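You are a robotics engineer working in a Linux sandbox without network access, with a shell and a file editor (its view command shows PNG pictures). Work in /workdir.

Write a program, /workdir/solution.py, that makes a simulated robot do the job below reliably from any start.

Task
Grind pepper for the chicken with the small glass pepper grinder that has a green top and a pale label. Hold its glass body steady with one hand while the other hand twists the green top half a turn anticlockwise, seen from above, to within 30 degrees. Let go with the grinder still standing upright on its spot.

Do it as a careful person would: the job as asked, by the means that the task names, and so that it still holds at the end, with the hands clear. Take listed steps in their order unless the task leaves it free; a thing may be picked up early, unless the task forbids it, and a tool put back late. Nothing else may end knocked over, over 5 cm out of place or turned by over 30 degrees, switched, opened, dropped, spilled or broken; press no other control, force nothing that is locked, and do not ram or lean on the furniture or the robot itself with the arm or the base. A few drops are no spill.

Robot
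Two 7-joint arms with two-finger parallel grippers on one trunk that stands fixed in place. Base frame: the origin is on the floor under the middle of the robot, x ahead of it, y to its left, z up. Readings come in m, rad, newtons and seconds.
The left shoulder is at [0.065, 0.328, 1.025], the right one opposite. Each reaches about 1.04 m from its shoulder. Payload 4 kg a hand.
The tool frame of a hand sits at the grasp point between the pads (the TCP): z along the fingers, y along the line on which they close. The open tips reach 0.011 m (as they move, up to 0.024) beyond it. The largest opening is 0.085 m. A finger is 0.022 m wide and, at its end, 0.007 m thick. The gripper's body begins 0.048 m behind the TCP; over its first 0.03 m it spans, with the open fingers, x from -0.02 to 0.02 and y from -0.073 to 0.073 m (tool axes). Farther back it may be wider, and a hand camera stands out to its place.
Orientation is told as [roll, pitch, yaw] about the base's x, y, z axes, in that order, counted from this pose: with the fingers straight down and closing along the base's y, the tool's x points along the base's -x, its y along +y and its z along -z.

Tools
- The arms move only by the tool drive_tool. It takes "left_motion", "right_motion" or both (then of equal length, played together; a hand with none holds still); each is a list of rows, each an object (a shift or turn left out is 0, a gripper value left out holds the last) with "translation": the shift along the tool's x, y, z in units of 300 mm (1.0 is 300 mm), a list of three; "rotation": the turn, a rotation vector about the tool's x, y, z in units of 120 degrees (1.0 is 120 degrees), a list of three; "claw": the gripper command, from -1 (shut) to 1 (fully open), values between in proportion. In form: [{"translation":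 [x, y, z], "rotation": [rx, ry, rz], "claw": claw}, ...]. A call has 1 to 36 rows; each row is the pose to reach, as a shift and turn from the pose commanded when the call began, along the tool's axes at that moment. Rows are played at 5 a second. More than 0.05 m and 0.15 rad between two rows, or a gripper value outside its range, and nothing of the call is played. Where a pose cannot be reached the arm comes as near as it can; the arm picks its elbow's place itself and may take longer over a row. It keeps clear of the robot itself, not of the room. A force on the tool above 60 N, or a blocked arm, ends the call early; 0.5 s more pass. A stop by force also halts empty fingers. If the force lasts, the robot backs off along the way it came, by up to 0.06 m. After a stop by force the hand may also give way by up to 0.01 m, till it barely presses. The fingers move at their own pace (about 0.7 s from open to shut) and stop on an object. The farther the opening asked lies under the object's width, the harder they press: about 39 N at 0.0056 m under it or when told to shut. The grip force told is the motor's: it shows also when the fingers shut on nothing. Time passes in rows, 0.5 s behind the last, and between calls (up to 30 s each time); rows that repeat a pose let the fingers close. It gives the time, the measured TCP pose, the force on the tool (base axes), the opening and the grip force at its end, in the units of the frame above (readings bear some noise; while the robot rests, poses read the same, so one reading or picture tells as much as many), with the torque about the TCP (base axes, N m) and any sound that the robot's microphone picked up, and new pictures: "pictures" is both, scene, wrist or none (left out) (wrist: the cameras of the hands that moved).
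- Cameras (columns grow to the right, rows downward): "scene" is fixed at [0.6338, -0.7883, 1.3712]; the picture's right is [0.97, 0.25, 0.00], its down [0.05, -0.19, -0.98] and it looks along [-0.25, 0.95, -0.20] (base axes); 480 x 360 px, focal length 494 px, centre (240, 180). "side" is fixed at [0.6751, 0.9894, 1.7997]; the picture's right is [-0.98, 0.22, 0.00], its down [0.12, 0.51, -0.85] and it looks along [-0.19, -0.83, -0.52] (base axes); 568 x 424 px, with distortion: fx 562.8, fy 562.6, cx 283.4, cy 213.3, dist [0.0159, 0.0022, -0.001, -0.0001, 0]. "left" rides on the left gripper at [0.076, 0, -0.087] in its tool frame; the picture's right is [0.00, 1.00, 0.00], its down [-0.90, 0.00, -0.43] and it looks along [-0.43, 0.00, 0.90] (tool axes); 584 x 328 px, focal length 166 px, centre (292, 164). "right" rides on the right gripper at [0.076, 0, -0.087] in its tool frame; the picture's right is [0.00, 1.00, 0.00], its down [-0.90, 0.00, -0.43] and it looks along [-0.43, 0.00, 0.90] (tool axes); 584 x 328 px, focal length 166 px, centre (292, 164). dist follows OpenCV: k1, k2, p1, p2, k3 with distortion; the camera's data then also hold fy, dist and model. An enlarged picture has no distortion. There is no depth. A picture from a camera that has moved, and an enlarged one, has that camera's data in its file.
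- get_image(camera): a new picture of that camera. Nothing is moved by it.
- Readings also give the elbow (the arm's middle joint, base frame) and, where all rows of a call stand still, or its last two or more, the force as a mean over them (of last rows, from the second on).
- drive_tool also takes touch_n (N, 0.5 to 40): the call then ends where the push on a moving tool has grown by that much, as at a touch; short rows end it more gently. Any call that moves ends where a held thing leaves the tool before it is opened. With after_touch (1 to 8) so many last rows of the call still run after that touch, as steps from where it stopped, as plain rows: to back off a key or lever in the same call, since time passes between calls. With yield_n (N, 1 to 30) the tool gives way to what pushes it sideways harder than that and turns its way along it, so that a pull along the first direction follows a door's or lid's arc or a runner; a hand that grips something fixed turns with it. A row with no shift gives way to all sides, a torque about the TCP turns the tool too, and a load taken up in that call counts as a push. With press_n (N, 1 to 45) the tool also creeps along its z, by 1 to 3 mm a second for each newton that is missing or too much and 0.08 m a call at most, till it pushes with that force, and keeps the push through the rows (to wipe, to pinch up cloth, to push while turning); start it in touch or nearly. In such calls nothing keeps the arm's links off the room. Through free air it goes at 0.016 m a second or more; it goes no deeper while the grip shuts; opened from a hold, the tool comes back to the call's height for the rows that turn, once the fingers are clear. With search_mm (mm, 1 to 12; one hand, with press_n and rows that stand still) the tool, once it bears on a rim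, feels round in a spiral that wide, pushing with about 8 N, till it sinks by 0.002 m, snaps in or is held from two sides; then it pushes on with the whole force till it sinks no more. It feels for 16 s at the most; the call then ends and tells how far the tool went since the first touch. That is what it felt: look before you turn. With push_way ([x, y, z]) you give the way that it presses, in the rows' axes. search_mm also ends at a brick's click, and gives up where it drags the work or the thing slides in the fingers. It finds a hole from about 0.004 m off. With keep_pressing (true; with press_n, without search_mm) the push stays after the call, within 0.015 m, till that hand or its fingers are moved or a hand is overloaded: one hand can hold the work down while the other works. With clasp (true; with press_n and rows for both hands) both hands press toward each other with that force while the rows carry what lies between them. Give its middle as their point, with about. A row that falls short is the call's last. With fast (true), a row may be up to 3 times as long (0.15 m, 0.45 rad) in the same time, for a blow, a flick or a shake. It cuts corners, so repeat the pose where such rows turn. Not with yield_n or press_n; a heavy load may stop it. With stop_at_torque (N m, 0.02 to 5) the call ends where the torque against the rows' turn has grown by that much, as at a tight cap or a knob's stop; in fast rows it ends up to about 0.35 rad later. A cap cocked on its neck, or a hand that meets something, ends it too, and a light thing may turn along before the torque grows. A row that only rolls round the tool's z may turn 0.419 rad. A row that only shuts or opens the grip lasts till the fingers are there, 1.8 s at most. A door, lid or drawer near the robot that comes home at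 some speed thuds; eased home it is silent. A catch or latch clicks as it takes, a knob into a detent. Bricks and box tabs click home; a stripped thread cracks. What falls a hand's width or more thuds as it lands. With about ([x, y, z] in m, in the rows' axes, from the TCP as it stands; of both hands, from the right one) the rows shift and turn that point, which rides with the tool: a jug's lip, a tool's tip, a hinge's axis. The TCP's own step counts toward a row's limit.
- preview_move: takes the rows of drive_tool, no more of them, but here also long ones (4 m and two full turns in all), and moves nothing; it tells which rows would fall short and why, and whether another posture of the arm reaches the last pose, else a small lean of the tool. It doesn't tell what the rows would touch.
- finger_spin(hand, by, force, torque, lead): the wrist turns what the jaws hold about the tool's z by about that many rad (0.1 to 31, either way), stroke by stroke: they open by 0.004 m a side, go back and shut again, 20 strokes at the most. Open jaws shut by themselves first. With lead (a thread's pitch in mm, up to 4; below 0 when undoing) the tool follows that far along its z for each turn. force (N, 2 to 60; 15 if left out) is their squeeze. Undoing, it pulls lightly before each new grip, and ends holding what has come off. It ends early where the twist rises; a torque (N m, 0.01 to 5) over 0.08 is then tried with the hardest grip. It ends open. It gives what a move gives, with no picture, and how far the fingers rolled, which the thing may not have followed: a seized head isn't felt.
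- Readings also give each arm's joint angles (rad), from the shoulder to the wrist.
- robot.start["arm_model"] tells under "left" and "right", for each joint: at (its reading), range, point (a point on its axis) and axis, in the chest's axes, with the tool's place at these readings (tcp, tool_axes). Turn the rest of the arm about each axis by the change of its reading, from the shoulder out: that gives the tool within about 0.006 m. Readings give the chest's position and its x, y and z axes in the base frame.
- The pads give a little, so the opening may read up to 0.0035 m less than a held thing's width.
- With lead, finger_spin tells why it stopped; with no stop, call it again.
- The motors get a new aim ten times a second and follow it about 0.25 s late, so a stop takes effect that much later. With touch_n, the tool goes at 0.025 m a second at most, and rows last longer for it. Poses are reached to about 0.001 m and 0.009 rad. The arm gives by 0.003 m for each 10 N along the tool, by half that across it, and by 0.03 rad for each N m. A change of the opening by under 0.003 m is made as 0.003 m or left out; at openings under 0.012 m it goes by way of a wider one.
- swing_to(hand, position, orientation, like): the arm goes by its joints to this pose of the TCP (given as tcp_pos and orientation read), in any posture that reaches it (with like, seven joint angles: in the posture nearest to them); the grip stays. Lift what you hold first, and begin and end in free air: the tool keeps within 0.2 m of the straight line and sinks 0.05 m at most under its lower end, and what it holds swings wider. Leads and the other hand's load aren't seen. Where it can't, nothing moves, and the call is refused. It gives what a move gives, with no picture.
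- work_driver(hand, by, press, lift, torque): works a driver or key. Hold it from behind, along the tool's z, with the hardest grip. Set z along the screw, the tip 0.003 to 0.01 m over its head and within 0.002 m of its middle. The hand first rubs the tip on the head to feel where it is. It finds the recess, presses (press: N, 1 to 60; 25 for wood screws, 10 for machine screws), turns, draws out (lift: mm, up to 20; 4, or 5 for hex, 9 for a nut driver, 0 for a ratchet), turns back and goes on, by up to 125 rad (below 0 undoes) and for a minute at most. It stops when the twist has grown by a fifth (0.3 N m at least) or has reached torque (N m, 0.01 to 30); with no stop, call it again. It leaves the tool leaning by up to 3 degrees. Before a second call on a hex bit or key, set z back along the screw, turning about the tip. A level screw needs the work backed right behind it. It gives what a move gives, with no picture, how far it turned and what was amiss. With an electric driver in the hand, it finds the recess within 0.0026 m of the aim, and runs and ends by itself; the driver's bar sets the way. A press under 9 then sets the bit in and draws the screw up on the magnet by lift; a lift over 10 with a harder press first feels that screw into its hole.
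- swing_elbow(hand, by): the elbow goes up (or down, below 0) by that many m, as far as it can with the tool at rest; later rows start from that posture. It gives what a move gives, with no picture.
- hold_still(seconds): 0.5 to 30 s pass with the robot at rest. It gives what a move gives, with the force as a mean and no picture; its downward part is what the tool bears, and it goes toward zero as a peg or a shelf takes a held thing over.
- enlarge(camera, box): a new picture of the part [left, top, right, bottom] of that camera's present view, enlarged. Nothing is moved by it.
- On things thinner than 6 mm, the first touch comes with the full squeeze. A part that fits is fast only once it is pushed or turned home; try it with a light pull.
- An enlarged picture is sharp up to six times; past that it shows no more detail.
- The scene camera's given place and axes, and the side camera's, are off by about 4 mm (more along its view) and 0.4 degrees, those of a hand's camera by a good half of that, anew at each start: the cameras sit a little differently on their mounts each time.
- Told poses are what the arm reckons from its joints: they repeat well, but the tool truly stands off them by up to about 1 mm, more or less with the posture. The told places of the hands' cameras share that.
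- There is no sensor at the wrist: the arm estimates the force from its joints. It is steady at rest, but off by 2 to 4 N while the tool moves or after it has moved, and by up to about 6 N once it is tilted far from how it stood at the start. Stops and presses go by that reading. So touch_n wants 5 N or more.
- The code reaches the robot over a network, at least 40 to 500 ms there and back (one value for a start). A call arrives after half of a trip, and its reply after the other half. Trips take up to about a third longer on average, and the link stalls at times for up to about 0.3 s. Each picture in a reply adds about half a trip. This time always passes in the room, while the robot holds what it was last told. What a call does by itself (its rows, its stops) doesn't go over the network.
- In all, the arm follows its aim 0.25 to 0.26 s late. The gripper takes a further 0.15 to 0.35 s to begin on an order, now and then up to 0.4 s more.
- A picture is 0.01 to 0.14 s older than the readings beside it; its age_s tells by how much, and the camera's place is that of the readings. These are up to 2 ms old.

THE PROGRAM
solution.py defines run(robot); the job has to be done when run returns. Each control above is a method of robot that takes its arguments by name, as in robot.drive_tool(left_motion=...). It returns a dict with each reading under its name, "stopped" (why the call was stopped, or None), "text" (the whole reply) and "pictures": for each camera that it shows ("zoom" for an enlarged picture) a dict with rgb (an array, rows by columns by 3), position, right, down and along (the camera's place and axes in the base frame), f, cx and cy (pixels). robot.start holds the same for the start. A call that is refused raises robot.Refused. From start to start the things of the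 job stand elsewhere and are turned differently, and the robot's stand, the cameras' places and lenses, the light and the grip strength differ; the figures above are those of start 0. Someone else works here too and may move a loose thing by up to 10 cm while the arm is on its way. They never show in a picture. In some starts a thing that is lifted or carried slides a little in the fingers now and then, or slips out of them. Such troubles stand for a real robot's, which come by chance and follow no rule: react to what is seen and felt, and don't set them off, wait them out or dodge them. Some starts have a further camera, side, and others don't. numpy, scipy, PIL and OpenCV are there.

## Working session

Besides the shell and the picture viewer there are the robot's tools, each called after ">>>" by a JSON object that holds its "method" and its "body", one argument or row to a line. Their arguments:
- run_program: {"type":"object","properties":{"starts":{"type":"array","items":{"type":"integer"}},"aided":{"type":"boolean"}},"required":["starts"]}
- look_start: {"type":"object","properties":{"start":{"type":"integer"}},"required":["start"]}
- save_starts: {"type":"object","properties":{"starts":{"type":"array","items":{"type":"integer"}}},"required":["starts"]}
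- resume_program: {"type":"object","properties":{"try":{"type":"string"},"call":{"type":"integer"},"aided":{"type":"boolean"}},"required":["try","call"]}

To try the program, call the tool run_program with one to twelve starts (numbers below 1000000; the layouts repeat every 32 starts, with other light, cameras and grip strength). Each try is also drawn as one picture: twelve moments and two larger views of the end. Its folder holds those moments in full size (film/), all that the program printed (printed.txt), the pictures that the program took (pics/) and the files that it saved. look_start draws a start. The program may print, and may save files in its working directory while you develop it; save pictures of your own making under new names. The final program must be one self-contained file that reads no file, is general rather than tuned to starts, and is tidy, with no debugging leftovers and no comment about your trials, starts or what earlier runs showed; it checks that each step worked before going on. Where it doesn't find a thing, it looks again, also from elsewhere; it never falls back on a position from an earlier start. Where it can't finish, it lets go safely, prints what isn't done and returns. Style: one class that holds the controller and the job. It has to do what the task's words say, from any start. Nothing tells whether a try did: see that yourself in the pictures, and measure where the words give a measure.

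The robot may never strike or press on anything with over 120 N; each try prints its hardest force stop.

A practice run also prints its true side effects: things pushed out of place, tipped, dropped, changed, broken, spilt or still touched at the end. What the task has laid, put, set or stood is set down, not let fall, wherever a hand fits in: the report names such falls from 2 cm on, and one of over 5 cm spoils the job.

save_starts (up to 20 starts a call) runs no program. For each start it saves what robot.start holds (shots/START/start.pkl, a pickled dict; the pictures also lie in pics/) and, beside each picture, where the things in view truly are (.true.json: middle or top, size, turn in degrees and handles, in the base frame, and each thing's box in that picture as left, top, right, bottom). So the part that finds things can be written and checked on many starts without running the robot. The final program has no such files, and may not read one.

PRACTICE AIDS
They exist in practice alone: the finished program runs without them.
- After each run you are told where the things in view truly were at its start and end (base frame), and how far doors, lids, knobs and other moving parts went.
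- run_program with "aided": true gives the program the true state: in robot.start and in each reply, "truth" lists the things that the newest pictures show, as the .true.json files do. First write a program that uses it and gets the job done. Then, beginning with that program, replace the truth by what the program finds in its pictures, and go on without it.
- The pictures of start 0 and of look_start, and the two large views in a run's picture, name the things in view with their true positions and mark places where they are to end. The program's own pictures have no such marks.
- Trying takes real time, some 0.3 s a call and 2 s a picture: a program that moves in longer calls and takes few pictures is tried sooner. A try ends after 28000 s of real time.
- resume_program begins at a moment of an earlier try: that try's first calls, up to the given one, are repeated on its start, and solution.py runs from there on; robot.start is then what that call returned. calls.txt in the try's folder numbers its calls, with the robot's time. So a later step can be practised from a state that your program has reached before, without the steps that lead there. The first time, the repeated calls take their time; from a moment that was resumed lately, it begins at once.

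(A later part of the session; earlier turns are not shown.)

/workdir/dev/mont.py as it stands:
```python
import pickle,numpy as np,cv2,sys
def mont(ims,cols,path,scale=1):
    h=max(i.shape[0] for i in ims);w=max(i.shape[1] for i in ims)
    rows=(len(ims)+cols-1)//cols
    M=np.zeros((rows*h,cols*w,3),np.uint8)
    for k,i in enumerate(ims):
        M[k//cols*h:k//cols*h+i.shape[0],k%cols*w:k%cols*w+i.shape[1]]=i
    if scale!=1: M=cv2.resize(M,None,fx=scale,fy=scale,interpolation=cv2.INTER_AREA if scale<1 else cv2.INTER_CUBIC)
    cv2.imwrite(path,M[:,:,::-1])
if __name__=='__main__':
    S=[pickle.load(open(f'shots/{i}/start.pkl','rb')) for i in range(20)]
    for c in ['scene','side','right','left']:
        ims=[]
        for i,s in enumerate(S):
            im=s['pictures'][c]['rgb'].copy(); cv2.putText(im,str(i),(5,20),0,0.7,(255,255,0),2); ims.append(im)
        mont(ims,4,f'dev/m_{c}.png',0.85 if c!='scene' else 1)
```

View /workdir/runs/005_start0/film.png

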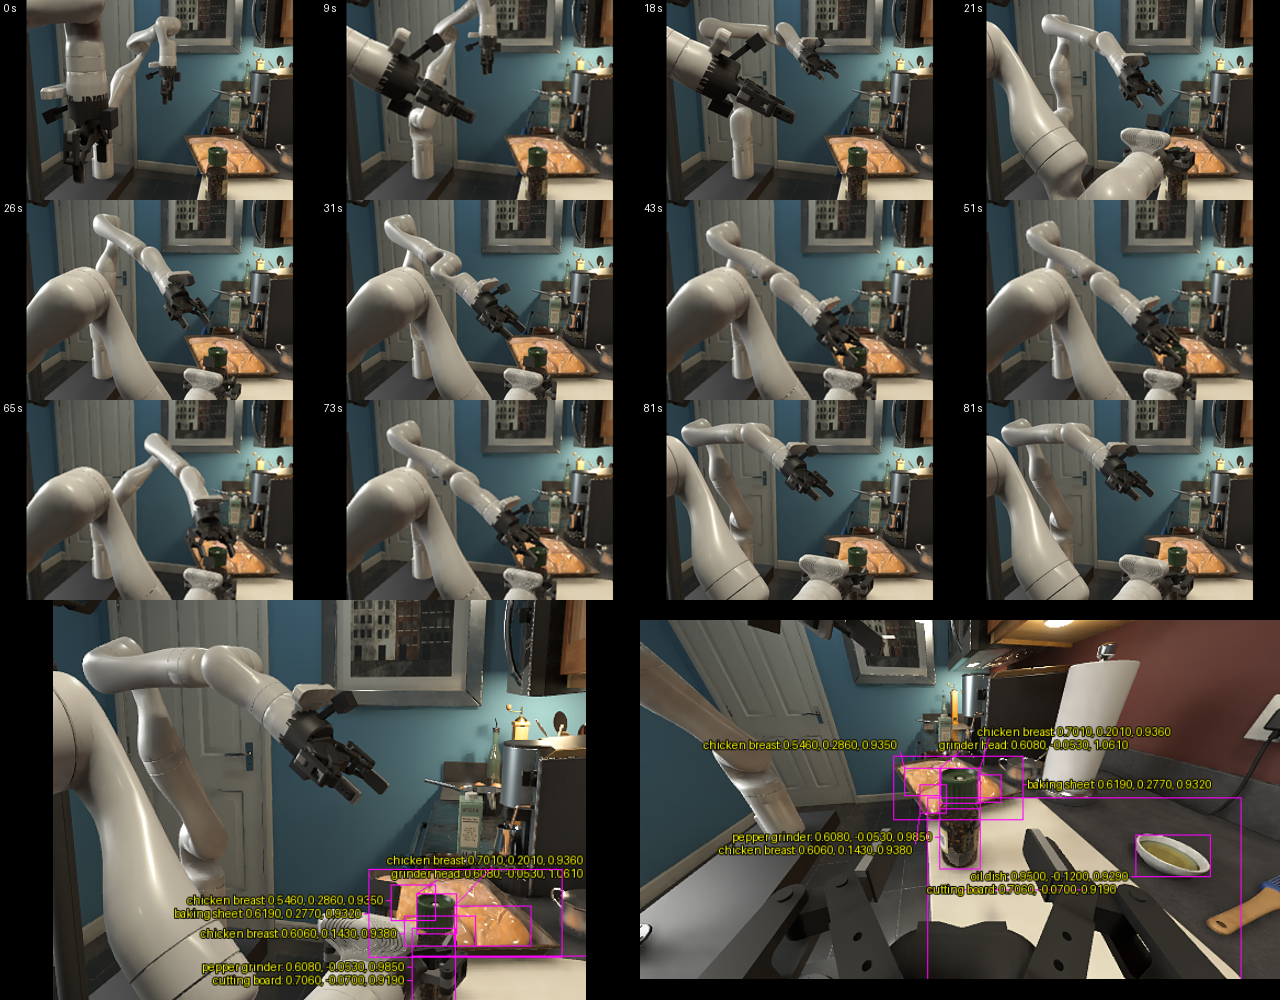

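>>> {"method": "run_program", "body": {
  "starts": [33,34,35,36,37,39,41,42,43,46,49,51]
}}

```text
start 33: the program ran to its end; ended at 103 s after 31 calls; force stops 0; side effects: none; picture: runs/006_start33/film.png
truly, at the start (base frame, m): pepper grinder middle [0.545, -0.138, 0.985], turned -73.0 degrees; grinder head middle [0.545, -0.138, 1.061], turned to -0.0 degrees (shut 0.0, open 360.0); chicken breast middle [0.492, 0.367, 0.929]; chicken breast middle [0.496, 0.236, 0.935]; baking sheet middle [0.569, 0.226, 0.932], turned -72.0 degrees; chicken breast middle [0.605, 0.305, 0.935]; brown dish middle [0.564, 0.514, 0.928], turned -90.0 degrees; chicken breast middle [0.556, 0.093, 0.938]; chicken breast middle [0.651, 0.151, 0.936]; steel milk jug middle [0.702, 0.484, 0.998], turned -85.0 degrees; stock carton middle [0.612, 0.619, 1.002], turned -90.0 degrees; cutting board middle [0.655, -0.12, 0.919], turned -90.0 degrees; drip grid middle [0.717, 0.501, 0.955], turned -90.0 degrees; drip tray middle [0.717, 0.501, 0.934], turned -90.0 degrees
truly, at the end (base frame, m): pepper grinder middle [0.544, -0.137, 0.985], turned -72.0 degrees; grinder head middle [0.544, -0.137, 1.061], turned to 177.3 degrees (shut 0.0, open 360.0); cutting board middle [0.655, -0.12, 0.919], turned -90.0 degrees; chicken breast middle [0.556, 0.093, 0.938]; oil dish middle [0.9, -0.17, 0.929], turned -90.0 degrees; chicken breast middle [0.651, 0.151, 0.936]; mixing drawer middle [0.715, -0.072, 0.743], slid to 0.0 (shut 0.0, open 0.42); chicken breast middle [0.496, 0.236, 0.935]
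truly, parts that move: grinder head turns from 0 (shut) to 360 (open) degrees: -0 at the start, -0.2 to 177.3 on the way, 177.3 at the end; hot water knob turns from 0 (shut) to 90 (open) degrees: 0 at the start, 0 to 0 on the way, 0 at the end; mixing drawer slides from 0 (shut) to 420 (open) mm: 0 at the start, 0 to 0 on the way, 0 at the end
Done: the top was turned by 179 degrees and the grinder stands on its spot.

start 34: the program ran to its end; ended at 82 s after 31 calls; force stops 0; side effects: none; picture: runs/006_start34/film.png
truly, at the start (base frame, m): pepper grinder middle [0.654, -0.135, 0.985], turned 116.0 degrees; grinder head middle [0.654, -0.135, 1.061], turned to -0.0 degrees (shut 0.0, open 360.0); chicken breast middle [0.546, 0.286, 0.935]; chicken breast middle [0.542, 0.417, 0.929]; baking sheet middle [0.619, 0.276, 0.932], turned -72.0 degrees; chicken breast middle [0.655, 0.355, 0.935]; chicken breast middle [0.606, 0.143, 0.938]; brown dish middle [0.614, 0.564, 0.928], turned -90.0 degrees; chicken breast middle [0.701, 0.201, 0.936]; carton cap middle [0.662, 0.669, 1.088], turned -90.0 degrees
truly, at the end (base frame, m): pepper grinder middle [0.654, -0.136, 0.985], turned 117.0 degrees; grinder head middle [0.654, -0.136, 1.061], turned to 178.3 degrees (shut 0.0, open 360.0); cutting board middle [0.705, -0.07, 0.919], turned -90.0 degrees; chicken breast middle [0.606, 0.143, 0.938]; oil dish middle [0.95, -0.12, 0.929], turned -90.0 degrees; basting brush middle [1.0, -0.205, 0.92], turned 6.0 degrees; chicken breast middle [0.701, 0.201, 0.936]; mixing drawer middle [0.765, -0.022, 0.743], slid to 0.0 (shut 0.0, open 0.42); cooling rack middle [0.955, -0.54, 0.923], turned -90.0 degrees
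truly, parts that move: grinder head turns from 0 (shut) to 360 (open) degrees: -0 at the start, -0.1 to 178.3 on the way, 178.3 at the end; hot water knob turns from 0 (shut) to 90 (open) degrees: 0 at the start, 0 to 0 on the way, 0 at the end; mixing drawer slides from 0 (shut) to 420 (open) mm: 0 at the start, 0 to 0 on the way, 0 at the end; cutlery drawer slides from 0 (shut) to 420 (open) mm: 0 at the start, 0 to 0 on the way, 0 at the end
Done: the top was turned by 180 degrees and the grinder stands on its spot.

start 35: the program ran to its end; ended at 79 s after 31 calls; force stops 0; side effects: none; picture: runs/006_start35/film.png
truly, at the start (base frame, m): pepper grinder middle [0.749, -0.171, 0.985], turned 114.0 degrees; grinder head middle [0.749, -0.171, 1.061], turned to -0.0 degrees (shut 0.0, open 360.0); chicken breast middle [0.596, 0.286, 0.935]; chicken breast middle [0.592, 0.417, 0.929]; baking sheet middle [0.669, 0.276, 0.932], turned -72.0 degrees; chicken breast middle [0.705, 0.355, 0.935]; chicken breast middle [0.656, 0.143, 0.938]; brown dish middle [0.664, 0.564, 0.928], turned -90.0 degrees; chicken breast middle [0.751, 0.201, 0.936]
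truly, at the end (base frame, m): pepper grinder middle [0.747, -0.17, 0.985], turned 115.0 degrees; grinder head middle [0.747, -0.17, 1.061], turned to 177.9 degrees (shut 0.0, open 360.0); cutting board middle [0.756, -0.07, 0.919], turned -90.0 degrees; oil dish middle [1.0, -0.12, 0.929], turned -90.0 degrees; chicken breast middle [0.656, 0.143, 0.938]; basting brush middle [1.05, -0.205, 0.92], turned 6.0 degrees; cooling rack middle [1.005, -0.54, 0.923], turned -90.0 degrees; chicken breast middle [0.751, 0.201, 0.936]; cutlery drawer middle [0.815, -0.58, 0.743], slid to 0.0 (shut 0.0, open 0.42)
truly, parts that move: grinder head turns from 0 (shut) to 360 (open) degrees: -0 at the start, -0 to 177.9 on the way, 177.9 at the end; hot water knob turns from 0 (shut) to 90 (open) degrees: 0 at the start, 0 to 0 on the way, 0 at the end; cutlery drawer slides from 0 (shut) to 420 (open) mm: 0 at the start, 0 to 0 on the way, 0 at the end
Done: the top was turned by 179 degrees and the grinder stands on its spot.

start 36: the program ran to its end; ended at 90 s after 31 calls; force stops 0; side effects: none; picture: runs/006_start36/film.png
truly, at the start (base frame, m): pepper grinder middle [0.706, -0.063, 0.985], turned -94.0 degrees; grinder head middle [0.706, -0.063, 1.061], turned to -0.0 degrees (shut 0.0, open 360.0); chicken breast middle [0.546, 0.286, 0.935]; chicken breast middle [0.542, 0.417, 0.929]; baking sheet middle [0.619, 0.276, 0.932], turned -72.0 degrees; chicken breast middle [0.655, 0.355, 0.935]; chicken breast middle [0.606, 0.143, 0.938]; brown dish middle [0.614, 0.564, 0.928], turned -90.0 degrees; chicken breast middle [0.701, 0.201, 0.936]; hot water knob middle [0.779, 0.452, 1.173], turned to 0.0 degrees (shut 0.0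, open 90.0); carton cap middle [0.662, 0.669, 1.088], turned -90.0 degrees
truly, at the end (base frame, m): pepper grinder middle [0.706, -0.065, 0.985], turned -92.0 degrees; grinder head middle [0.706, -0.065, 1.061], turned to 177.5 degrees (shut 0.0, open 360.0); cutting board middle [0.705, -0.07, 0.919], turned -90.0 degrees; chicken breast middle [0.606, 0.143, 0.938]; oil dish middle [0.95, -0.12, 0.929], turned -90.0 degrees; basting brush middle [1.0, -0.205, 0.92], turned 6.0 degrees; chicken breast middle [0.701, 0.201, 0.936]; baking sheet middle [0.619, 0.277, 0.932], turned -73.0 degrees; chicken breast middle [0.546, 0.286, 0.935]; paper towel roll middle [0.957, 0.148, 1.088], turned -60.0 degrees
truly, parts that move: grinder head turns from 0 (shut) to 360 (open) degrees: -0 at the start, -0 to 177.5 on the way, 177.5 at the end; hot water knob turns from 0 (shut) to 90 (open) degrees: 0 at the start, 0 to 0 on the way, 0 at the end
Done: the top was turned by 179 degrees and the grinder stands on its spot.

start 37: the program ran to its end; ended at 79 s after 31 calls; force stops 0; side effects: none; picture: runs/006_start37/film.png
truly, at the start (base frame, m): pepper grinder middle [0.546, 0.011, 0.985], turned -45.0 degrees; grinder head middle [0.546, 0.011, 1.061], turned to -0.0 degrees (shut 0.0, open 360.0); chicken breast middle [0.496, 0.336, 0.935]; chicken breast middle [0.492, 0.467, 0.929]; baking sheet middle [0.569, 0.326, 0.932], turned -72.0 degrees; chicken breast middle [0.556, 0.193, 0.938]; chicken breast middle [0.605, 0.405, 0.935]; chicken breast middle [0.651, 0.251, 0.936]; hot water knob middle [0.729, 0.502, 1.173], turned to 0.0 degrees (shut 0.0, open 90.0); brown dish middle [0.564, 0.614, 0.928],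 turned -90.0 degrees; steel milk jug middle [0.702, 0.584, 0.998], turned -85.0 degrees
truly, at the end (base frame, m): pepper grinder middle [0.546, 0.011, 0.985], turned -45.0 degrees; grinder head middle [0.546, 0.011, 1.061], turned to 179.5 degrees (shut 0.0, open 360.0); cutting board middle [0.655, -0.02, 0.919], turned -90.0 degrees; chicken breast middle [0.556, 0.193, 0.938]; chicken breast middle [0.496, 0.336, 0.935]; chicken breast middle [0.651, 0.251, 0.936]; oil dish middle [0.9, -0.07, 0.929], turned -90.0 degrees; mixing drawer middle [0.715, 0.028, 0.743], slid to 0.0 (shut 0.0, open 0.42); baking sheet middle [0.569, 0.327, 0.932], turned -73.0 degrees
truly, parts that move: grinder head turns from 0 (shut) to 360 (open) degrees: -0 at the start, -0.1 to 179.5 on the way, 179.5 at the end; hot water knob turns from 0 (shut) to 90 (open) degrees: 0 at the start, 0 to 0 on the way, 0 at the end; mixing drawer slides from 0 (shut) to 420 (open) mm: 0 at the start, 0 to 0 on the way, 0 at the end
Done: the top was turned by 180 degrees and the grinder stands on its spot.

start 39: the program ran to its end; ended at 92 s after 31 calls; force stops 0; side effects: none; picture: runs/006_start39/film.png
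truly, at the start (base frame, m): pepper grinder middle [0.77, -0.234, 0.985], turned 25.0 degrees; grinder head middle [0.77, -0.234, 1.061], turned to -0.0 degrees (shut 0.0, open 360.0); chicken breast middle [0.496, 0.286, 0.935]; chicken breast middle [0.492, 0.417, 0.929]; baking sheet middle [0.569, 0.276, 0.932], turned -72.0 degrees; chicken breast middle [0.605, 0.355, 0.935]; chicken breast middle [0.556, 0.143, 0.938]; brown dish middle [0.564, 0.564, 0.928], turned -90.0 degrees; chicken breast middle [0.651, 0.201, 0.936]; hot water knob middle [0.729, 0.452, 1.173], turned to 0.0 degrees (shut 0.0, open 90.0); carton cap middle [0.612, 0.669, 1.088], turned -90.0 degrees; steel milk jug middle [0.702, 0.534, 0.998], turned -85.0 degrees; stock carton middle [0.612, 0.669, 1.002], turned -90.0 degrees; cutting board middle [0.655, -0.07, 0.919], turned -90.0 degrees; drip grid middle [0.717, 0.551, 0.955], turned -90.0 degrees
truly, at the end (base frame, m): pepper grinder middle [0.768, -0.232, 0.985], turned 27.0 degrees; grinder head middle [0.768, -0.232, 1.061], turned to 178.1 degrees (shut 0.0, open 360.0); cooling rack middle [0.905, -0.54, 0.923], turned -90.0 degrees; cutting board middle [0.655, -0.07, 0.919], turned -90.0 degrees; basting brush middle [0.95, -0.205, 0.92], turned 6.0 degrees; oil dish middle [0.9, -0.12, 0.929], turned -90.0 degrees; dial middle [1.12, -0.38, 0.962], turned to 0.0 degrees (shut 0.0, open 355.0); lid middle [1.12, -0.5, 1.006], turned -100.0 degrees; kitchen timer middle [1.12, -0.38, 0.931], turned -80.0 degrees; salt shaker middle [1.12, -0.28, 0.958], turned -90.0 degrees; honey jar middle [1.12, -0.5, 0.962], turned -100.0 degrees; chicken breast middle [0.556, 0.143, 0.938]; paper towel roll middle [0.907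, 0.148, 1.088], turned -60.0 degrees
truly, parts that move: grinder head turns from 0 (shut) to 360 (open) degrees: -0 at the start, -0.2 to 178.1 on the way, 178.1 at the end; hot water knob turns from 0 (shut) to 90 (open) degrees: 0 at the start, 0 to 0 on the way, 0 at the end; dial turns from 0 (shut) to 355 (open) degrees: 0 at the start, 0 to 0 on the way, 0 at the end; counter light switch turns from -7 (shut) to 7 (open) degrees: 7 at the start, 7 to 7 on the way, 7 at the end
Done: the top was turned by 179 degrees and the grinder stands on its spot.

start 41: the program ran to its end; ended at 100 s after 35 calls; force stops 0; side effects: none; picture: runs/006_start41/film.png
truly, at the start (base frame, m): pepper grinder middle [0.832, -0.094, 0.985], turned 0.0 degrees; grinder head middle [0.832, -0.094, 1.061], turned to -0.0 degrees (shut 0.0, open 360.0); chicken breast middle [0.546, 0.286, 0.935]; chicken breast middle [0.542, 0.417, 0.929]; baking sheet middle [0.619, 0.276, 0.932], turned -72.0 degrees; chicken breast middle [0.655, 0.355, 0.935]; chicken breast middle [0.606, 0.143, 0.938]; brown dish middle [0.614, 0.564, 0.928], turned -90.0 degrees; chicken breast middle [0.701, 0.201, 0.936]; hot water knob middle [0.779, 0.452, 1.173], turned to 0.0 degrees (shut 0.0, open 90.0); carton cap middle [0.662, 0.669, 1.088], turned -90.0 degrees
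truly, at the end (base frame, m): pepper grinder middle [0.83, -0.093, 0.985], turned 1.0 degrees; grinder head middle [0.83, -0.093, 1.061], turned to 180.7 degrees (shut 0.0, open 360.0); oil dish middle [0.95, -0.12, 0.929], turned -90.0 degrees; cutting board middle [0.705, -0.07, 0.919], turned -90.0 degrees; basting brush middle [1.0, -0.205, 0.92], turned 6.0 degrees; paper towel roll middle [0.957, 0.148, 1.088], turned -60.0 degrees; chicken breast middle [0.606, 0.143, 0.938]; chicken breast middle [0.701, 0.201, 0.936]; cooling rack middle [0.955, -0.54, 0.923], turned -90.0 degrees; paper towel holder middle [0.957, 0.148, 1.089], turned -72.0 degrees; salt shaker middle [1.17, -0.28, 0.958], turned -90.0 degrees; mixing drawer middle [0.765, -0.022, 0.743], slid to 0.0 (shut 0.0, open 0.42); sugar bowl lid middle [0.886, 0.27, 0.981], turned 10.0 degrees; dial middle [1.17, -0.38, 0.962], turned to 0.0 degrees (shut 0.0, open 355.0); baking sheet middle [0.619, 0.277, 0.932], turned -73.0 degrees; kitchen timer middle [1.17, -0.38, 0.931], turned -80.0 degrees
truly, parts that move: grinder head turns from 0 (shut) to 360 (open) degrees: -0 at the start, -0.1 to 180.7 on the way, 180.7 at the end; hot water knob turns from 0 (shut) to 90 (open) degrees: 0 at the start, 0 to 0 on the way, 0 at the end; mixing drawer slides from 0 (shut) to 420 (open) mm: 0 at the start, 0 to 0 on the way, 0 at the end; dial turns from 0 (shut) to 355 (open) degrees: 0 at the start, 0 to 0 on the way, 0 at the end
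Done: the top was turned by 180 degrees and the grinder stands on its spot.

start 42: the program ran to its end; ended at 87 s after 31 calls; force stops 0; side effects: none; picture: runs/006_start42/film.png
truly, at the start (base frame, m): pepper grinder middle [0.659, -0.133, 0.985], turned -160.0 degrees; grinder head middle [0.659, -0.133, 1.061], turned to -0.0 degrees (shut 0.0, open 360.0); chicken breast middle [0.496, 0.286, 0.935]; chicken breast middle [0.492, 0.417, 0.929]; baking sheet middle [0.569, 0.276, 0.932], turned -72.0 degrees; chicken breast middle [0.605, 0.355, 0.935]; chicken breast middle [0.556, 0.143, 0.938]; brown dish middle [0.564, 0.564, 0.928], turned -90.0 degrees; chicken breast middle [0.651, 0.201, 0.936]; carton cap middle [0.612, 0.669, 1.088], turned -90.0 degrees; steel milk jug middle [0.702, 0.534, 0.998], turned -85.0 degrees; stock carton middle [0.612, 0.669, 1.002], turned -90.0 degrees; cutting board middle [0.655, -0.07, 0.919], turned -90.0 degrees; drip grid middle [0.717, 0.551, 0.955], turned -90.0 degrees
truly, at the end (base frame, m): pepper grinder middle [0.66, -0.135, 0.985], turned -162.0 degrees; grinder head middle [0.66, -0.135, 1.061], turned to 179.8 degrees (shut 0.0, open 360.0); cutting board middle [0.655, -0.07, 0.919], turned -90.0 degrees; oil dish middle [0.9, -0.12, 0.929], turned -90.0 degrees; chicken breast middle [0.556, 0.143, 0.938]; basting brush middle [0.95, -0.205, 0.92], turned 6.0 degrees; cooling rack middle [0.905, -0.54, 0.923], turned -90.0 degrees; chicken breast middle [0.651, 0.201, 0.936]
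truly, parts that move: grinder head turns from 0 (shut) to 360 (open) degrees: -0 at the start, -0.2 to 179.8 on the way, 179.8 at the end; hot water knob turns from 0 (shut) to 90 (open) degrees: 0 at the start, 0 to 0 on the way, 0 at the end; cutlery drawer slides from 0 (shut) to 420 (open) mm: 0 at the start, 0 to 0 on the way, 0 at the end
Done: the top was turned by 180 degrees and the grinder stands on its spot.

start 43: the program ran to its end; ended at 85 s after 31 calls; force stops 0; side effects: none; picture: runs/006_start43/film.png
truly, at the start (base frame, m): pepper grinder middle [0.583, -0.191, 0.985], turned 179.0 degrees; grinder head middle [0.583, -0.191, 1.061], turned to -0.0 degrees (shut 0.0, open 360.0); chicken breast middle [0.546, 0.286, 0.935]; chicken breast middle [0.542, 0.417, 0.929]; baking sheet middle [0.619, 0.276, 0.932], turned -72.0 degrees; chicken breast middle [0.655, 0.355, 0.935]; chicken breast middle [0.606, 0.143, 0.938]; brown dish middle [0.614, 0.564, 0.928], turned -90.0 degrees; chicken breast middle [0.701, 0.201, 0.936]; carton cap middle [0.662, 0.669, 1.088], turned -90.0 degrees
truly, at the end (base frame, m): pepper grinder middle [0.581, -0.192, 0.985], turned 180.0 degrees; grinder head middle [0.581, -0.192, 1.061], turned to 179.1 degrees (shut 0.0, open 360.0); cutting board middle [0.706, -0.07, 0.919], turned -90.0 degrees; chicken breast middle [0.606, 0.143, 0.938]
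truly, parts that move: grinder head turns from 0 (shut) to 360 (open) degrees: -0 at the start, -0.1 to 179.1 on the way, 179.1 at the end; hot water knob turns from 0 (shut) to 90 (open) degrees: 0 at the start, 0 to 0 on the way, 0 at the end; mixing drawer slides from 0 (shut) to 420 (open) mm: 0 at the start, 0 to 0 on the way, 0 at the end; cutlery drawer slides from 0 (shut) to 420 (open) mm: 0 at the start, 0 to 0 on the way, 0 at the end
Done: the top was turned by 180 degrees and the grinder stands on its spot.

start 46: the program ran to its end; ended at 92 s after 31 calls; force stops 0; side effects: none; picture: runs/006_start46/film.png
truly, at the start (base frame, m): pepper grinder middle [0.608, -0.23, 0.985], turned 108.0 degrees; grinder head middle [0.608, -0.23, 1.061], turned to -0.0 degrees (shut 0.0, open 360.0); chicken breast middle [0.496, 0.286, 0.935]; chicken breast middle [0.492, 0.417, 0.929]; baking sheet middle [0.569, 0.276, 0.932], turned -72.0 degrees; chicken breast middle [0.605, 0.355, 0.935]; chicken breast middle [0.556, 0.143, 0.938]; brown dish middle [0.564, 0.564, 0.928], turned -90.0 degrees; chicken breast middle [0.651, 0.201, 0.936]; hot water knob middle [0.729, 0.452, 1.173], turned to 0.0 degrees (shut 0.0, open 90.0); carton cap middle [0.612, 0.669, 1.088], turned -90.0 degrees; steel milk jug middle [0.702, 0.534, 0.998], turned -85.0 degrees; stock carton middle [0.612, 0.669, 1.002], turned -90.0 degrees; cutting board middle [0.655, -0.07, 0.919], turned -90.0 degrees; drip grid middle [0.717, 0.551, 0.955], turned -90.0 degrees
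truly, at the end (base frame, m): pepper grinder middle [0.609, -0.231, 0.985], turned 107.0 degrees; grinder head middle [0.609, -0.231, 1.061], turned to 179.1 degrees (shut 0.0, open 360.0); cutting board middle [0.655, -0.07, 0.919], turned -90.0 degrees; cooling rack middle [0.905, -0.54, 0.923], turned -90.0 degrees; cutlery drawer middle [0.715, -0.58, 0.743], slid to 0.0 (shut 0.0, open 0.42); chicken breast middle [0.556, 0.143, 0.938]; oil dish middle [0.9, -0.12, 0.929], turned -90.0 degrees; basting brush middle [0.95, -0.205, 0.92], turned 6.0 degrees
truly, parts that move: grinder head turns from 0 (shut) to 360 (open) degrees: -0 at the start, -0 to 179.1 on the way, 179.1 at the end; hot water knob turns from 0 (shut) to 90 (open) degrees: 0 at the start, 0 to 0 on the way, 0 at the end; cutlery drawer slides from 0 (shut) to 420 (open) mm: 0 at the start, 0 to 0 on the way, 0 at the end; mixing drawer slides from 0 (shut) to 420 (open) mm: 0 at the start, 0 to 0 on the way, 0 at the end
Done: the top was turned by 180 degrees and the grinder stands on its spot.

start 49: the program ran to its end; ended at 91 s after 31 calls; force stops 0; side effects: none; picture: runs/006_start49/film.png
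truly, at the start (base frame, m): pepper grinder middle [0.779, -0.237, 0.985], turned 179.0 degrees; grinder head middle [0.779, -0.237, 1.061], turned to -0.0 degrees (shut 0.0, open 360.0); chicken breast middle [0.546, 0.286, 0.935]; chicken breast middle [0.542, 0.417, 0.929]; baking sheet middle [0.619, 0.276, 0.932], turned -72.0 degrees; chicken breast middle [0.655, 0.355, 0.935]; chicken breast middle [0.606, 0.143, 0.938]; brown dish middle [0.614, 0.564, 0.928], turned -90.0 degrees; chicken breast middle [0.701, 0.201, 0.936]; hot water knob middle [0.779, 0.452, 1.173], turned to 0.0 degrees (shut 0.0, open 90.0); carton cap middle [0.662, 0.669, 1.088], turned -90.0 degrees
truly, at the end (base frame, m): pepper grinder middle [0.776, -0.236, 0.985], turned 180.0 degrees; grinder head middle [0.776, -0.236, 1.061], turned to 176.8 degrees (shut 0.0, open 360.0); cooling rack middle [0.955, -0.54, 0.923], turned -90.0 degrees; cutting board middle [0.705, -0.07, 0.919], turned -90.0 degrees; basting brush middle [1.0, -0.205, 0.92], turned 6.0 degrees; oil dish middle [0.95, -0.12, 0.929], turned -90.0 degrees; chicken breast middle [0.606, 0.143, 0.938]; dial middle [1.17, -0.38, 0.962], turned to 0.0 degrees (shut 0.0, open 355.0); lid middle [1.17, -0.5, 1.006], turned -100.0 degrees; kitchen timer middle [1.17, -0.38, 0.931], turned -80.0 degrees; salt shaker middle [1.17, -0.28, 0.958], turned -90.0 degrees
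truly, parts that move: grinder head turns from 0 (shut) to 360 (open) degrees: -0 at the start, -0 to 176.8 on the way, 176.8 at the end; hot water knob turns from 0 (shut) to 90 (open) degrees: 0 at the start, 0 to 0 on the way, 0 at the end; dial turns from 0 (shut) to 355 (open) degrees: 0 at the start, 0 to 0 on the way, 0 at the end
Done: the top was turned by 179 degrees and the grinder stands on its spot.

start 51: the program ran to its end; ended at 96 s after 35 calls; force stops 0; side effects: none; picture: runs/006_start51/film.png
truly, at the start (base frame, m): pepper grinder middle [0.863, -0.088, 0.985], turned -21.0 degrees; grinder head middle [0.863, -0.088, 1.061], turned to -0.0 degrees (shut 0.0, open 360.0); chicken breast middle [0.596, 0.336, 0.935]; chicken breast middle [0.592, 0.467, 0.929]; baking sheet middle [0.669, 0.326, 0.932], turned -72.0 degrees; chicken breast middle [0.656, 0.193, 0.938]; chicken breast middle [0.705, 0.405, 0.935]; chicken breast middle [0.751, 0.251, 0.936]
truly, at the end (base frame, m): pepper grinder middle [0.864, -0.088, 0.985], turned -23.0 degrees; grinder head middle [0.864, -0.088, 1.061], turned to 182.5 degrees (shut 0.0, open 360.0); cutting board middle [0.755, -0.02, 0.919], turned -90.0 degrees; oil dish middle [1.0, -0.07, 0.929], turned -90.0 degrees; basting brush middle [1.05, -0.155, 0.92], turned 6.0 degrees; chicken breast middle [0.656, 0.193, 0.938]; cooling rack middle [1.005, -0.49, 0.923], turned -90.0 degrees; paper towel roll middle [1.007, 0.198, 1.088], turned -60.0 degrees; chicken breast middle [0.751, 0.251, 0.936]; paper towel holder middle [1.007, 0.198, 1.089], turned -72.0 degrees; salt shaker middle [1.22, -0.23, 0.958], turned -90.0 degrees; dial middle [1.22,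 -0.33, 0.962], turned to 0.0 degrees (shut 0.0, open 355.0); kitchen timer middle [1.22, -0.33, 0.931], turned -80.0 degrees
truly, parts that move: grinder head turns from 0 (shut) to 360 (open) degrees: -0 at the start, -0 to 182.5 on the way, 182.5 at the end; dial turns from 0 (shut) to 355 (open) degrees: 0 at the start, 0 to 0 on the way, 0 at the end; mixing drawer slides from 0 (shut) to 420 (open) mm: 0 at the start, 0 to 0 on the way, 0 at the end
Done: the top was turned by 180 degrees and the grinder stands on its spot.
```

```bash
cd /workdir && python dev/ana.py 'runs/006_*'; python - <<'E'
import pickle,glob,numpy as np,cv2,sys
sys.path.insert(0,'dev')
from mont import mont
ims=[]
for d in sorted(glob.glob('runs/006_*')):
    L=pickle.load(open(d+'/log.pkl','rb'))
    P=[r['pictures'] for c,a,r,_ in L if c!='note' and r.get('pictures')]
    im=P[4]['right']['rgb'].copy(); cv2.putText(im,d[-2:],(5,25),0,.8,(255,255,0),2); ims.append(im)
mont(ims,3,'dev/o.png',.85)
E
```

```text
006_start33 calls 31 t102 F5.2 openF0.1 elL y0.09 z1.34 elR y-0.29 z1.30 holdmove [0.7 0.5 0.1] f3:3 f3:1 f3:1 c3 f3:2  
006_start34 calls 31 t82 F5.1 openF0.2 elL y0.05 z1.32 elR y-0.29 z1.25 holdmove [1.  0.9 0.5] f3:2 f3:3 f3:1 c3 f3:3  
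006_start35 calls 31 t78 F5.9 openF0.1 elL y0.13 z1.27 elR y-0.29 z1.17 holdmove [0.9 1.2 0.4] f2:3 f3:3 f3:2 c3 f3:2  
006_start36 calls 31 t90 F3.3 openF0.1 elL y0.24 z1.33 elR y-0.28 z1.22 holdmove [0.9 1.4 0.6] f2:3 f3:1 f3:0 c3 f3:1  
006_start37 calls 31 t79 F2.8 openF0.1 elL y0.19 z1.42 elR y-0.29 z1.30 holdmove [1.  0.8 0.1] f3:4 f3:2 f3:1 c3 f3:1  
006_start39 calls 31 t92 F4.4 openF0.2 elL y0.08 z1.24 elR y-0.29 z1.12 holdmove [0.6 1.  0.3] f3:3 f3:3 f3:2 c3 f3:2  
006_start41 calls 35 t100 F7.9 openF0.1 elL y0.14 z1.24 elR y-0.29 z1.11 holdmove [0.5 0.8 0.2] f2:2 f3:2 f3:1 c3 f3:1  
006_start42 calls 31 t87 F6.6 openF0.1 elL y0.04 z1.31 elR y-0.29 z1.25 holdmove [0.7 1.1 0.6] f3:1 f3:2 f3:2 c3 f3:2  
006_start43 calls 31 t85 F7.8 openF0.2 elL y0.07 z1.36 elR y-0.29 z1.27 holdmove [0.3 0.8 0.6] f3:2 f3:1 f3:1 c3 f3:1  
006_start46 calls 31 t92 F8.6 openF0.1 elL y0.04 z1.32 elR y-0.29 z1.24 holdmove [0.8 1.1 0.4] f3:2 f3:1 f3:1 c3 f3:2  
006_start49 calls 31 t91 F6.3 openF0.2 elL y-0.04 z1.17 elR y-0.29 z1.09 holdmove [1.1 1.1 0.5] f3:3 f3:2 f3:1 c3 f3:1  
006_start51 calls 35 t95 F4.7 openF0.2 elL y0.19 z1.20 elR y-0.29 z1.11 holdmove [1.1 1.1 0.6] f2:3 f3:2 f3:1 c3 f3:1  
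```

View /workdir/dev/o.png

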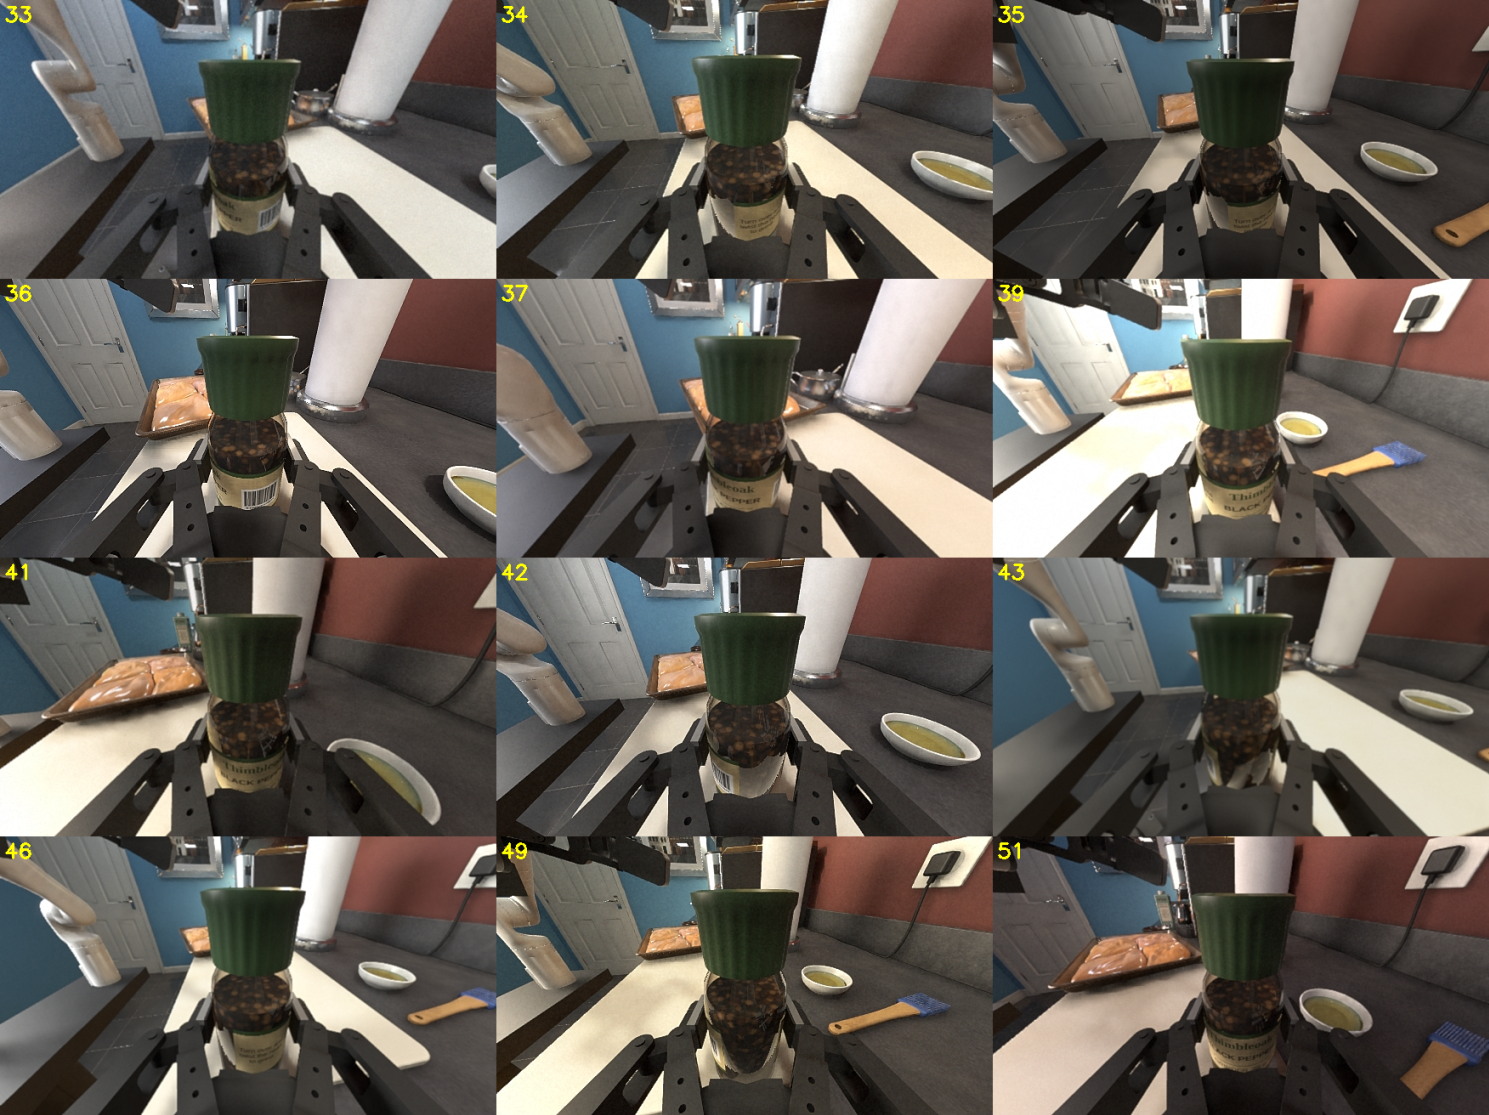

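```bash
cd /workdir && python - <<'E'
import pickle,numpy as np
np.set_printoptions(suppress=True,linewidth=200,precision=2)
for d in ('006_start49','006_start42'):
  L=pickle.load(open(f'runs/{d}/log.pkl','rb'))
  for i,(c,a,r,_) in enumerate(L):
    if c!='note' and not ('left_motion' in a and 'claw' in a['left_motion'][0]): print(i,'t%.1f'%r['clock'],len(a.get('left_motion',[])),np.array(r['left_tcp_pos']),np.array(r['left_elbow']),np.array(r['left_joint angles']),np.array(r['right_elbow']),np.array(r['right_joint angles']))
st=pickle.load(open('shots/0/start.pkl','rb')); print(st['arm_model']['left']['range'])
E
```

```text
0 t1.6 5 [0.37 0.34 1.25] [0.11 0.22 1.43] [-2.1  -0.28 -1.53  1.13 -0.31  2.   -2.7 ] [ 0.12 -0.21  1.42] [-2.1  -0.31 -1.48  1.13 -0.34  2.02 -2.66]
1 t14.2 0 [0.37 0.34 1.25] [0.11 0.22 1.43] [-2.1  -0.28 -1.53  1.13 -0.31  2.01 -2.7 ] [-0.01 -0.29  1.44] [-0.61 -0.2   0.01  1.87 -1.04  1.15  1.43]
2 t26.2 0 [0.48 0.22 1.25] [-0.05  0.31  1.43] [-0.2  -0.26  0.02  1.91 -0.95  0.9   1.23] [-0.01 -0.29  1.44] [-0.61 -0.2   0.01  1.87 -1.04  1.15  1.43]
4 t28.9 2 [0.48 0.22 1.25] [-0.05  0.31  1.43] [-0.2  -0.27  0.01  1.92 -0.96  0.88  1.23] [-0.01 -0.29  1.44] [-0.6  -0.19  0.02  1.88 -1.05  1.15  1.46]
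5 t33.7 12 [ 0.67 -0.14  1.16] [0.31 0.31 1.36] [ 0.1   0.65 -0.86  1.5  -1.17 -0.27  1.57] [ 0.42 -0.53  1.11] [-0.5   1.38 -0.14  0.05 -1.4   1.89  1.44]
7 t35.7 5 [ 0.69 -0.16  1.11] [0.36 0.3  1.32] [ 0.13  0.8  -0.91  1.46 -0.95 -0.35  1.46] [ 0.43 -0.52  1.1 ] [-0.45  1.4  -0.05  0.42 -1.38  1.8   1.84]
9 t37.9 6 [ 0.69 -0.16  1.11] [0.36 0.3  1.32] [ 0.13  0.8  -0.91  1.46 -0.95 -0.35  1.46] [ 0.44 -0.47  1.13] [-0.34  1.32 -0.08  0.64 -1.38  1.65  1.96]
11 t40.0 0 [ 0.69 -0.16  1.11] [0.36 0.3  1.32] [ 0.13  0.8  -0.91  1.46 -0.95 -0.35  1.46] [ 0.44 -0.47  1.13] [-0.34  1.31 -0.08  0.65 -1.38  1.65  1.97]
12 t41.6 5 [ 0.7  -0.21  1.1 ] [0.35 0.18 1.29] [ 0.5   0.89 -0.8   1.23 -1.16 -0.89  1.45] [ 0.44 -0.47  1.13] [-0.34  1.31 -0.08  0.65 -1.38  1.65  1.97]
14 t44.3 8 [ 0.74 -0.16  1.1 ] [0.38 0.29 1.29] [ 0.14  0.89 -0.57  1.1  -0.95  0.45  1.56] [ 0.44 -0.47  1.13] [-0.33  1.31 -0.04  0.65 -1.41  1.67  1.97]
15 t46.1 6 [ 0.78 -0.24  1.06] [0.41 0.21 1.23] [ 0.35  1.06 -0.4   0.76 -0.85  0.51  1.34] [ 0.44 -0.47  1.13] [-0.33  1.31 -0.04  0.65 -1.41  1.67  1.97]
17 t51.4 11 [ 0.78 -0.24  1.07] [ 0.2  -0.04  1.17] [ 1.22  1.2   1.33  0.94 -1.22  0.38  0.08] [ 0.44 -0.47  1.13] [-0.33  1.31 -0.04  0.65 -1.41  1.67  1.97]
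19 t56.4 8 [ 0.78 -0.24  1.06] [0.41 0.21 1.23] [ 0.34  1.07 -0.44  0.75 -0.79  0.5   1.32] [ 0.44 -0.47  1.14] [-0.33  1.31 -0.04  0.65 -1.41  1.66  1.97]
21 t61.7 11 [ 0.78 -0.24  1.07] [ 0.21 -0.04  1.17] [ 1.22  1.2   1.33  0.94 -1.22  0.39  0.08] [ 0.44 -0.47  1.13] [-0.33  1.31 -0.04  0.65 -1.41  1.67  1.97]
23 t66.6 8 [ 0.78 -0.24  1.07] [0.41 0.22 1.23] [ 0.33  1.07 -0.46  0.75 -0.78  0.5   1.31] [ 0.44 -0.47  1.14] [-0.33  1.31 -0.04  0.65 -1.41  1.66  1.97]
25 t72.4 11 [ 0.78 -0.24  1.07] [ 0.21 -0.04  1.17] [ 1.22  1.21  1.33  0.94 -1.23  0.39  0.09] [ 0.44 -0.47  1.13] [-0.33  1.31 -0.04  0.65 -1.41  1.67  1.97]
27 t77.3 8 [ 0.78 -0.24  1.07] [0.41 0.22 1.23] [ 0.33  1.07 -0.49  0.77 -0.75  0.47  1.32] [ 0.44 -0.47  1.13] [-0.33  1.31 -0.04  0.65 -1.41  1.66  1.97]
29 t83.2 11 [ 0.78 -0.24  1.06] [ 0.21 -0.04  1.17] [ 1.22  1.2   1.32  0.94 -1.22  0.39  0.09] [ 0.44 -0.47  1.13] [-0.33  1.31 -0.04  0.65 -1.41  1.67  1.97]
31 t86.4 5 [ 0.67 -0.2   1.11] [ 0.1  -0.01  1.27] [ 1.49  0.95  1.23  1.38 -1.26  0.21  0.39] [ 0.44 -0.47  1.13] [-0.33  1.31 -0.04  0.66 -1.41  1.66  1.97]
32 t88.0 0 [ 0.67 -0.2   1.11] [ 0.1  -0.01  1.26] [ 1.49  0.95  1.24  1.38 -1.26  0.21  0.39] [ 0.44 -0.47  1.13] [-0.33  1.31 -0.04  0.66 -1.41  1.66  1.97]
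33 t89.8 0 [ 0.67 -0.2   1.11] [ 0.1  -0.01  1.26] [ 1.49  0.95  1.24  1.38 -1.26  0.21  0.39] [ 0.42 -0.53  1.09] [-0.49  1.42 -0.06  0.36 -1.38  1.84  1.8 ]
34 t91.2 4 [ 0.65 -0.19  1.19] [ 0.08 -0.01  1.27] [ 1.55  0.92  1.47  1.29 -1.1   0.45  0.2 ] [ 0.42 -0.54  1.09] [-0.52  1.42 -0.11  0.11 -1.4   1.9   1.54]
0 t1.6 5 [0.37 0.34 1.25] [0.11 0.22 1.43] [-2.11 -0.28 -1.52  1.12 -0.31  2.01 -2.69] [ 0.12 -0.21  1.43] [-2.11 -0.29 -1.5   1.12 -0.33  2.02 -2.68]
1 t14.2 0 [0.37 0.34 1.25] [0.11 0.22 1.43] [-2.11 -0.28 -1.52  1.12 -0.31  2.01 -2.69] [-0.01 -0.29  1.44] [-0.6  -0.2   0.01  1.87 -1.04  1.14  1.44]
2 t26.2 0 [0.48 0.22 1.25] [-0.05  0.31  1.43] [-0.21 -0.26  0.01  1.92 -0.96  0.9   1.23] [-0.01 -0.29  1.44] [-0.6  -0.2   0.01  1.87 -1.04  1.14  1.44]
4 t28.8 2 [0.48 0.22 1.25] [-0.05  0.31  1.43] [-0.21 -0.26  0.01  1.92 -0.96  0.9   1.23] [-0.01 -0.29  1.44] [-0.6  -0.19  0.02  1.87 -1.04  1.15  1.45]
5 t31.8 10 [ 0.56 -0.04  1.18] [0.13 0.32 1.44] [ 0.29  0.17 -0.32  1.77 -0.53  0.17  0.63] [ 0.33 -0.48  1.31] [-0.48  0.82 -0.11  1.3  -1.32  1.7   2.13]
7 t33.9 5 [ 0.58 -0.06  1.12] [0.19 0.32 1.42] [ 0.15  0.33 -0.55  1.82 -0.55 -0.03  0.73] [ 0.38 -0.48  1.25] [-0.42  1.01 -0.1   1.4  -1.33  1.58  2.4 ]
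9 t36.0 6 [ 0.58 -0.06  1.12] [0.19 0.32 1.42] [ 0.15  0.32 -0.55  1.82 -0.55 -0.03  0.73] [ 0.4  -0.43  1.25] [-0.28  1.   -0.14  1.45 -1.44  1.44  2.44]
11 t38.0 0 [ 0.58 -0.06  1.12] [0.19 0.32 1.42] [ 0.15  0.32 -0.55  1.82 -0.55 -0.03  0.73] [ 0.4  -0.43  1.25] [-0.28  1.   -0.14  1.45 -1.44  1.44  2.44]
12 t40.6 5 [ 0.58 -0.11  1.11] [0.04 0.06 1.35] [ 1.69  0.68  1.3   1.72 -1.1   0.25  0.47] [ 0.4  -0.43  1.25] [-0.28  1.   -0.14  1.45 -1.44  1.44  2.44]
14 t44.1 8 [ 0.63 -0.06  1.11] [0.31 0.4  1.36] [-0.25  0.67 -0.95  1.54 -0.46  0.35  1.17] [ 0.4  -0.43  1.25] [-0.28  1.   -0.14  1.45 -1.44  1.44  2.44]
15 t45.9 6 [ 0.66 -0.13  1.07] [0.36 0.34 1.32] [-0.01  0.8  -0.81  1.39 -0.41  0.28  1.12] [ 0.4  -0.43  1.25] [-0.28  1.   -0.14  1.45 -1.44  1.44  2.44]
17 t50.8 11 [ 0.66 -0.13  1.07] [0.12 0.04 1.33] [ 1.38  0.76  1.01  1.52 -1.08  0.19  0.45] [ 0.4  -0.43  1.25] [-0.28  1.   -0.14  1.45 -1.44  1.45  2.44]
19 t55.5 8 [ 0.66 -0.13  1.07] [0.36 0.34 1.32] [-0.03  0.81 -0.85  1.38 -0.3   0.28  1.03] [ 0.4  -0.43  1.25] [-0.28  1.   -0.14  1.45 -1.43  1.44  2.43]
21 t60.6 11 [ 0.66 -0.13  1.07] [0.13 0.05 1.33] [ 1.36  0.74  0.96  1.52 -0.97  0.16  0.35] [ 0.4  -0.43  1.25] [-0.28  1.   -0.14  1.45 -1.44  1.45  2.44]
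23 t64.9 8 [ 0.66 -0.13  1.07] [0.36 0.35 1.32] [-0.03  0.82 -0.87  1.38 -0.28  0.28  1.01] [ 0.4  -0.43  1.25] [-0.28  1.   -0.14  1.45 -1.44  1.44  2.43]
25 t69.9 11 [ 0.66 -0.13  1.07] [0.13 0.05 1.33] [ 1.35  0.73  0.94  1.52 -0.89  0.15  0.28] [ 0.4  -0.43  1.25] [-0.28  1.   -0.14  1.45 -1.44  1.45  2.44]
27 t74.2 8 [ 0.66 -0.13  1.06] [0.36 0.35 1.32] [-0.04  0.82 -0.88  1.38 -0.2   0.27  0.94] [ 0.4  -0.43  1.25] [-0.28  1.   -0.14  1.45 -1.43  1.44  2.43]
29 t78.9 11 [ 0.66 -0.13  1.07] [0.13 0.06 1.34] [ 1.33  0.72  0.91  1.53 -0.88  0.13  0.29] [ 0.4  -0.43  1.25] [-0.28  1.   -0.14  1.45 -1.44  1.45  2.45]
31 t82.1 5 [ 0.56 -0.1   1.12] [0.03 0.1  1.37] [ 1.76  0.58  1.29  1.76 -0.77  0.2   0.19] [ 0.4  -0.43  1.25] [-0.28  1.   -0.14  1.45 -1.44  1.44  2.44]
32 t83.7 0 [ 0.56 -0.1   1.12] [0.03 0.1  1.37] [ 1.76  0.58  1.29  1.76 -0.77  0.2   0.19] [ 0.4  -0.43  1.25] [-0.28  1.   -0.14  1.45 -1.44  1.44  2.44]
33 t85.6 0 [ 0.56 -0.1   1.12] [0.03 0.1  1.37] [ 1.76  0.58  1.29  1.76 -0.77  0.2   0.19] [ 0.37 -0.49  1.25] [-0.47  1.   -0.1   1.39 -1.3   1.62  2.39]
34 t87.0 4 [ 0.55 -0.09  1.21] [-0.01  0.11  1.38] [ 1.91  0.57  1.57  1.61 -0.65  0.48  0.08] [ 0.34 -0.49  1.29] [-0.49  0.88 -0.09  1.34 -1.31  1.69  2.23]
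[[-3.05433, 3.05433], [-2.19911, 2.19911], [-3.05433, 3.05433], [0.03491, 2.53073], [-3.05433, 3.05433], [-2.04204, 2.04204], [-3.05433, 3.05433]]
```

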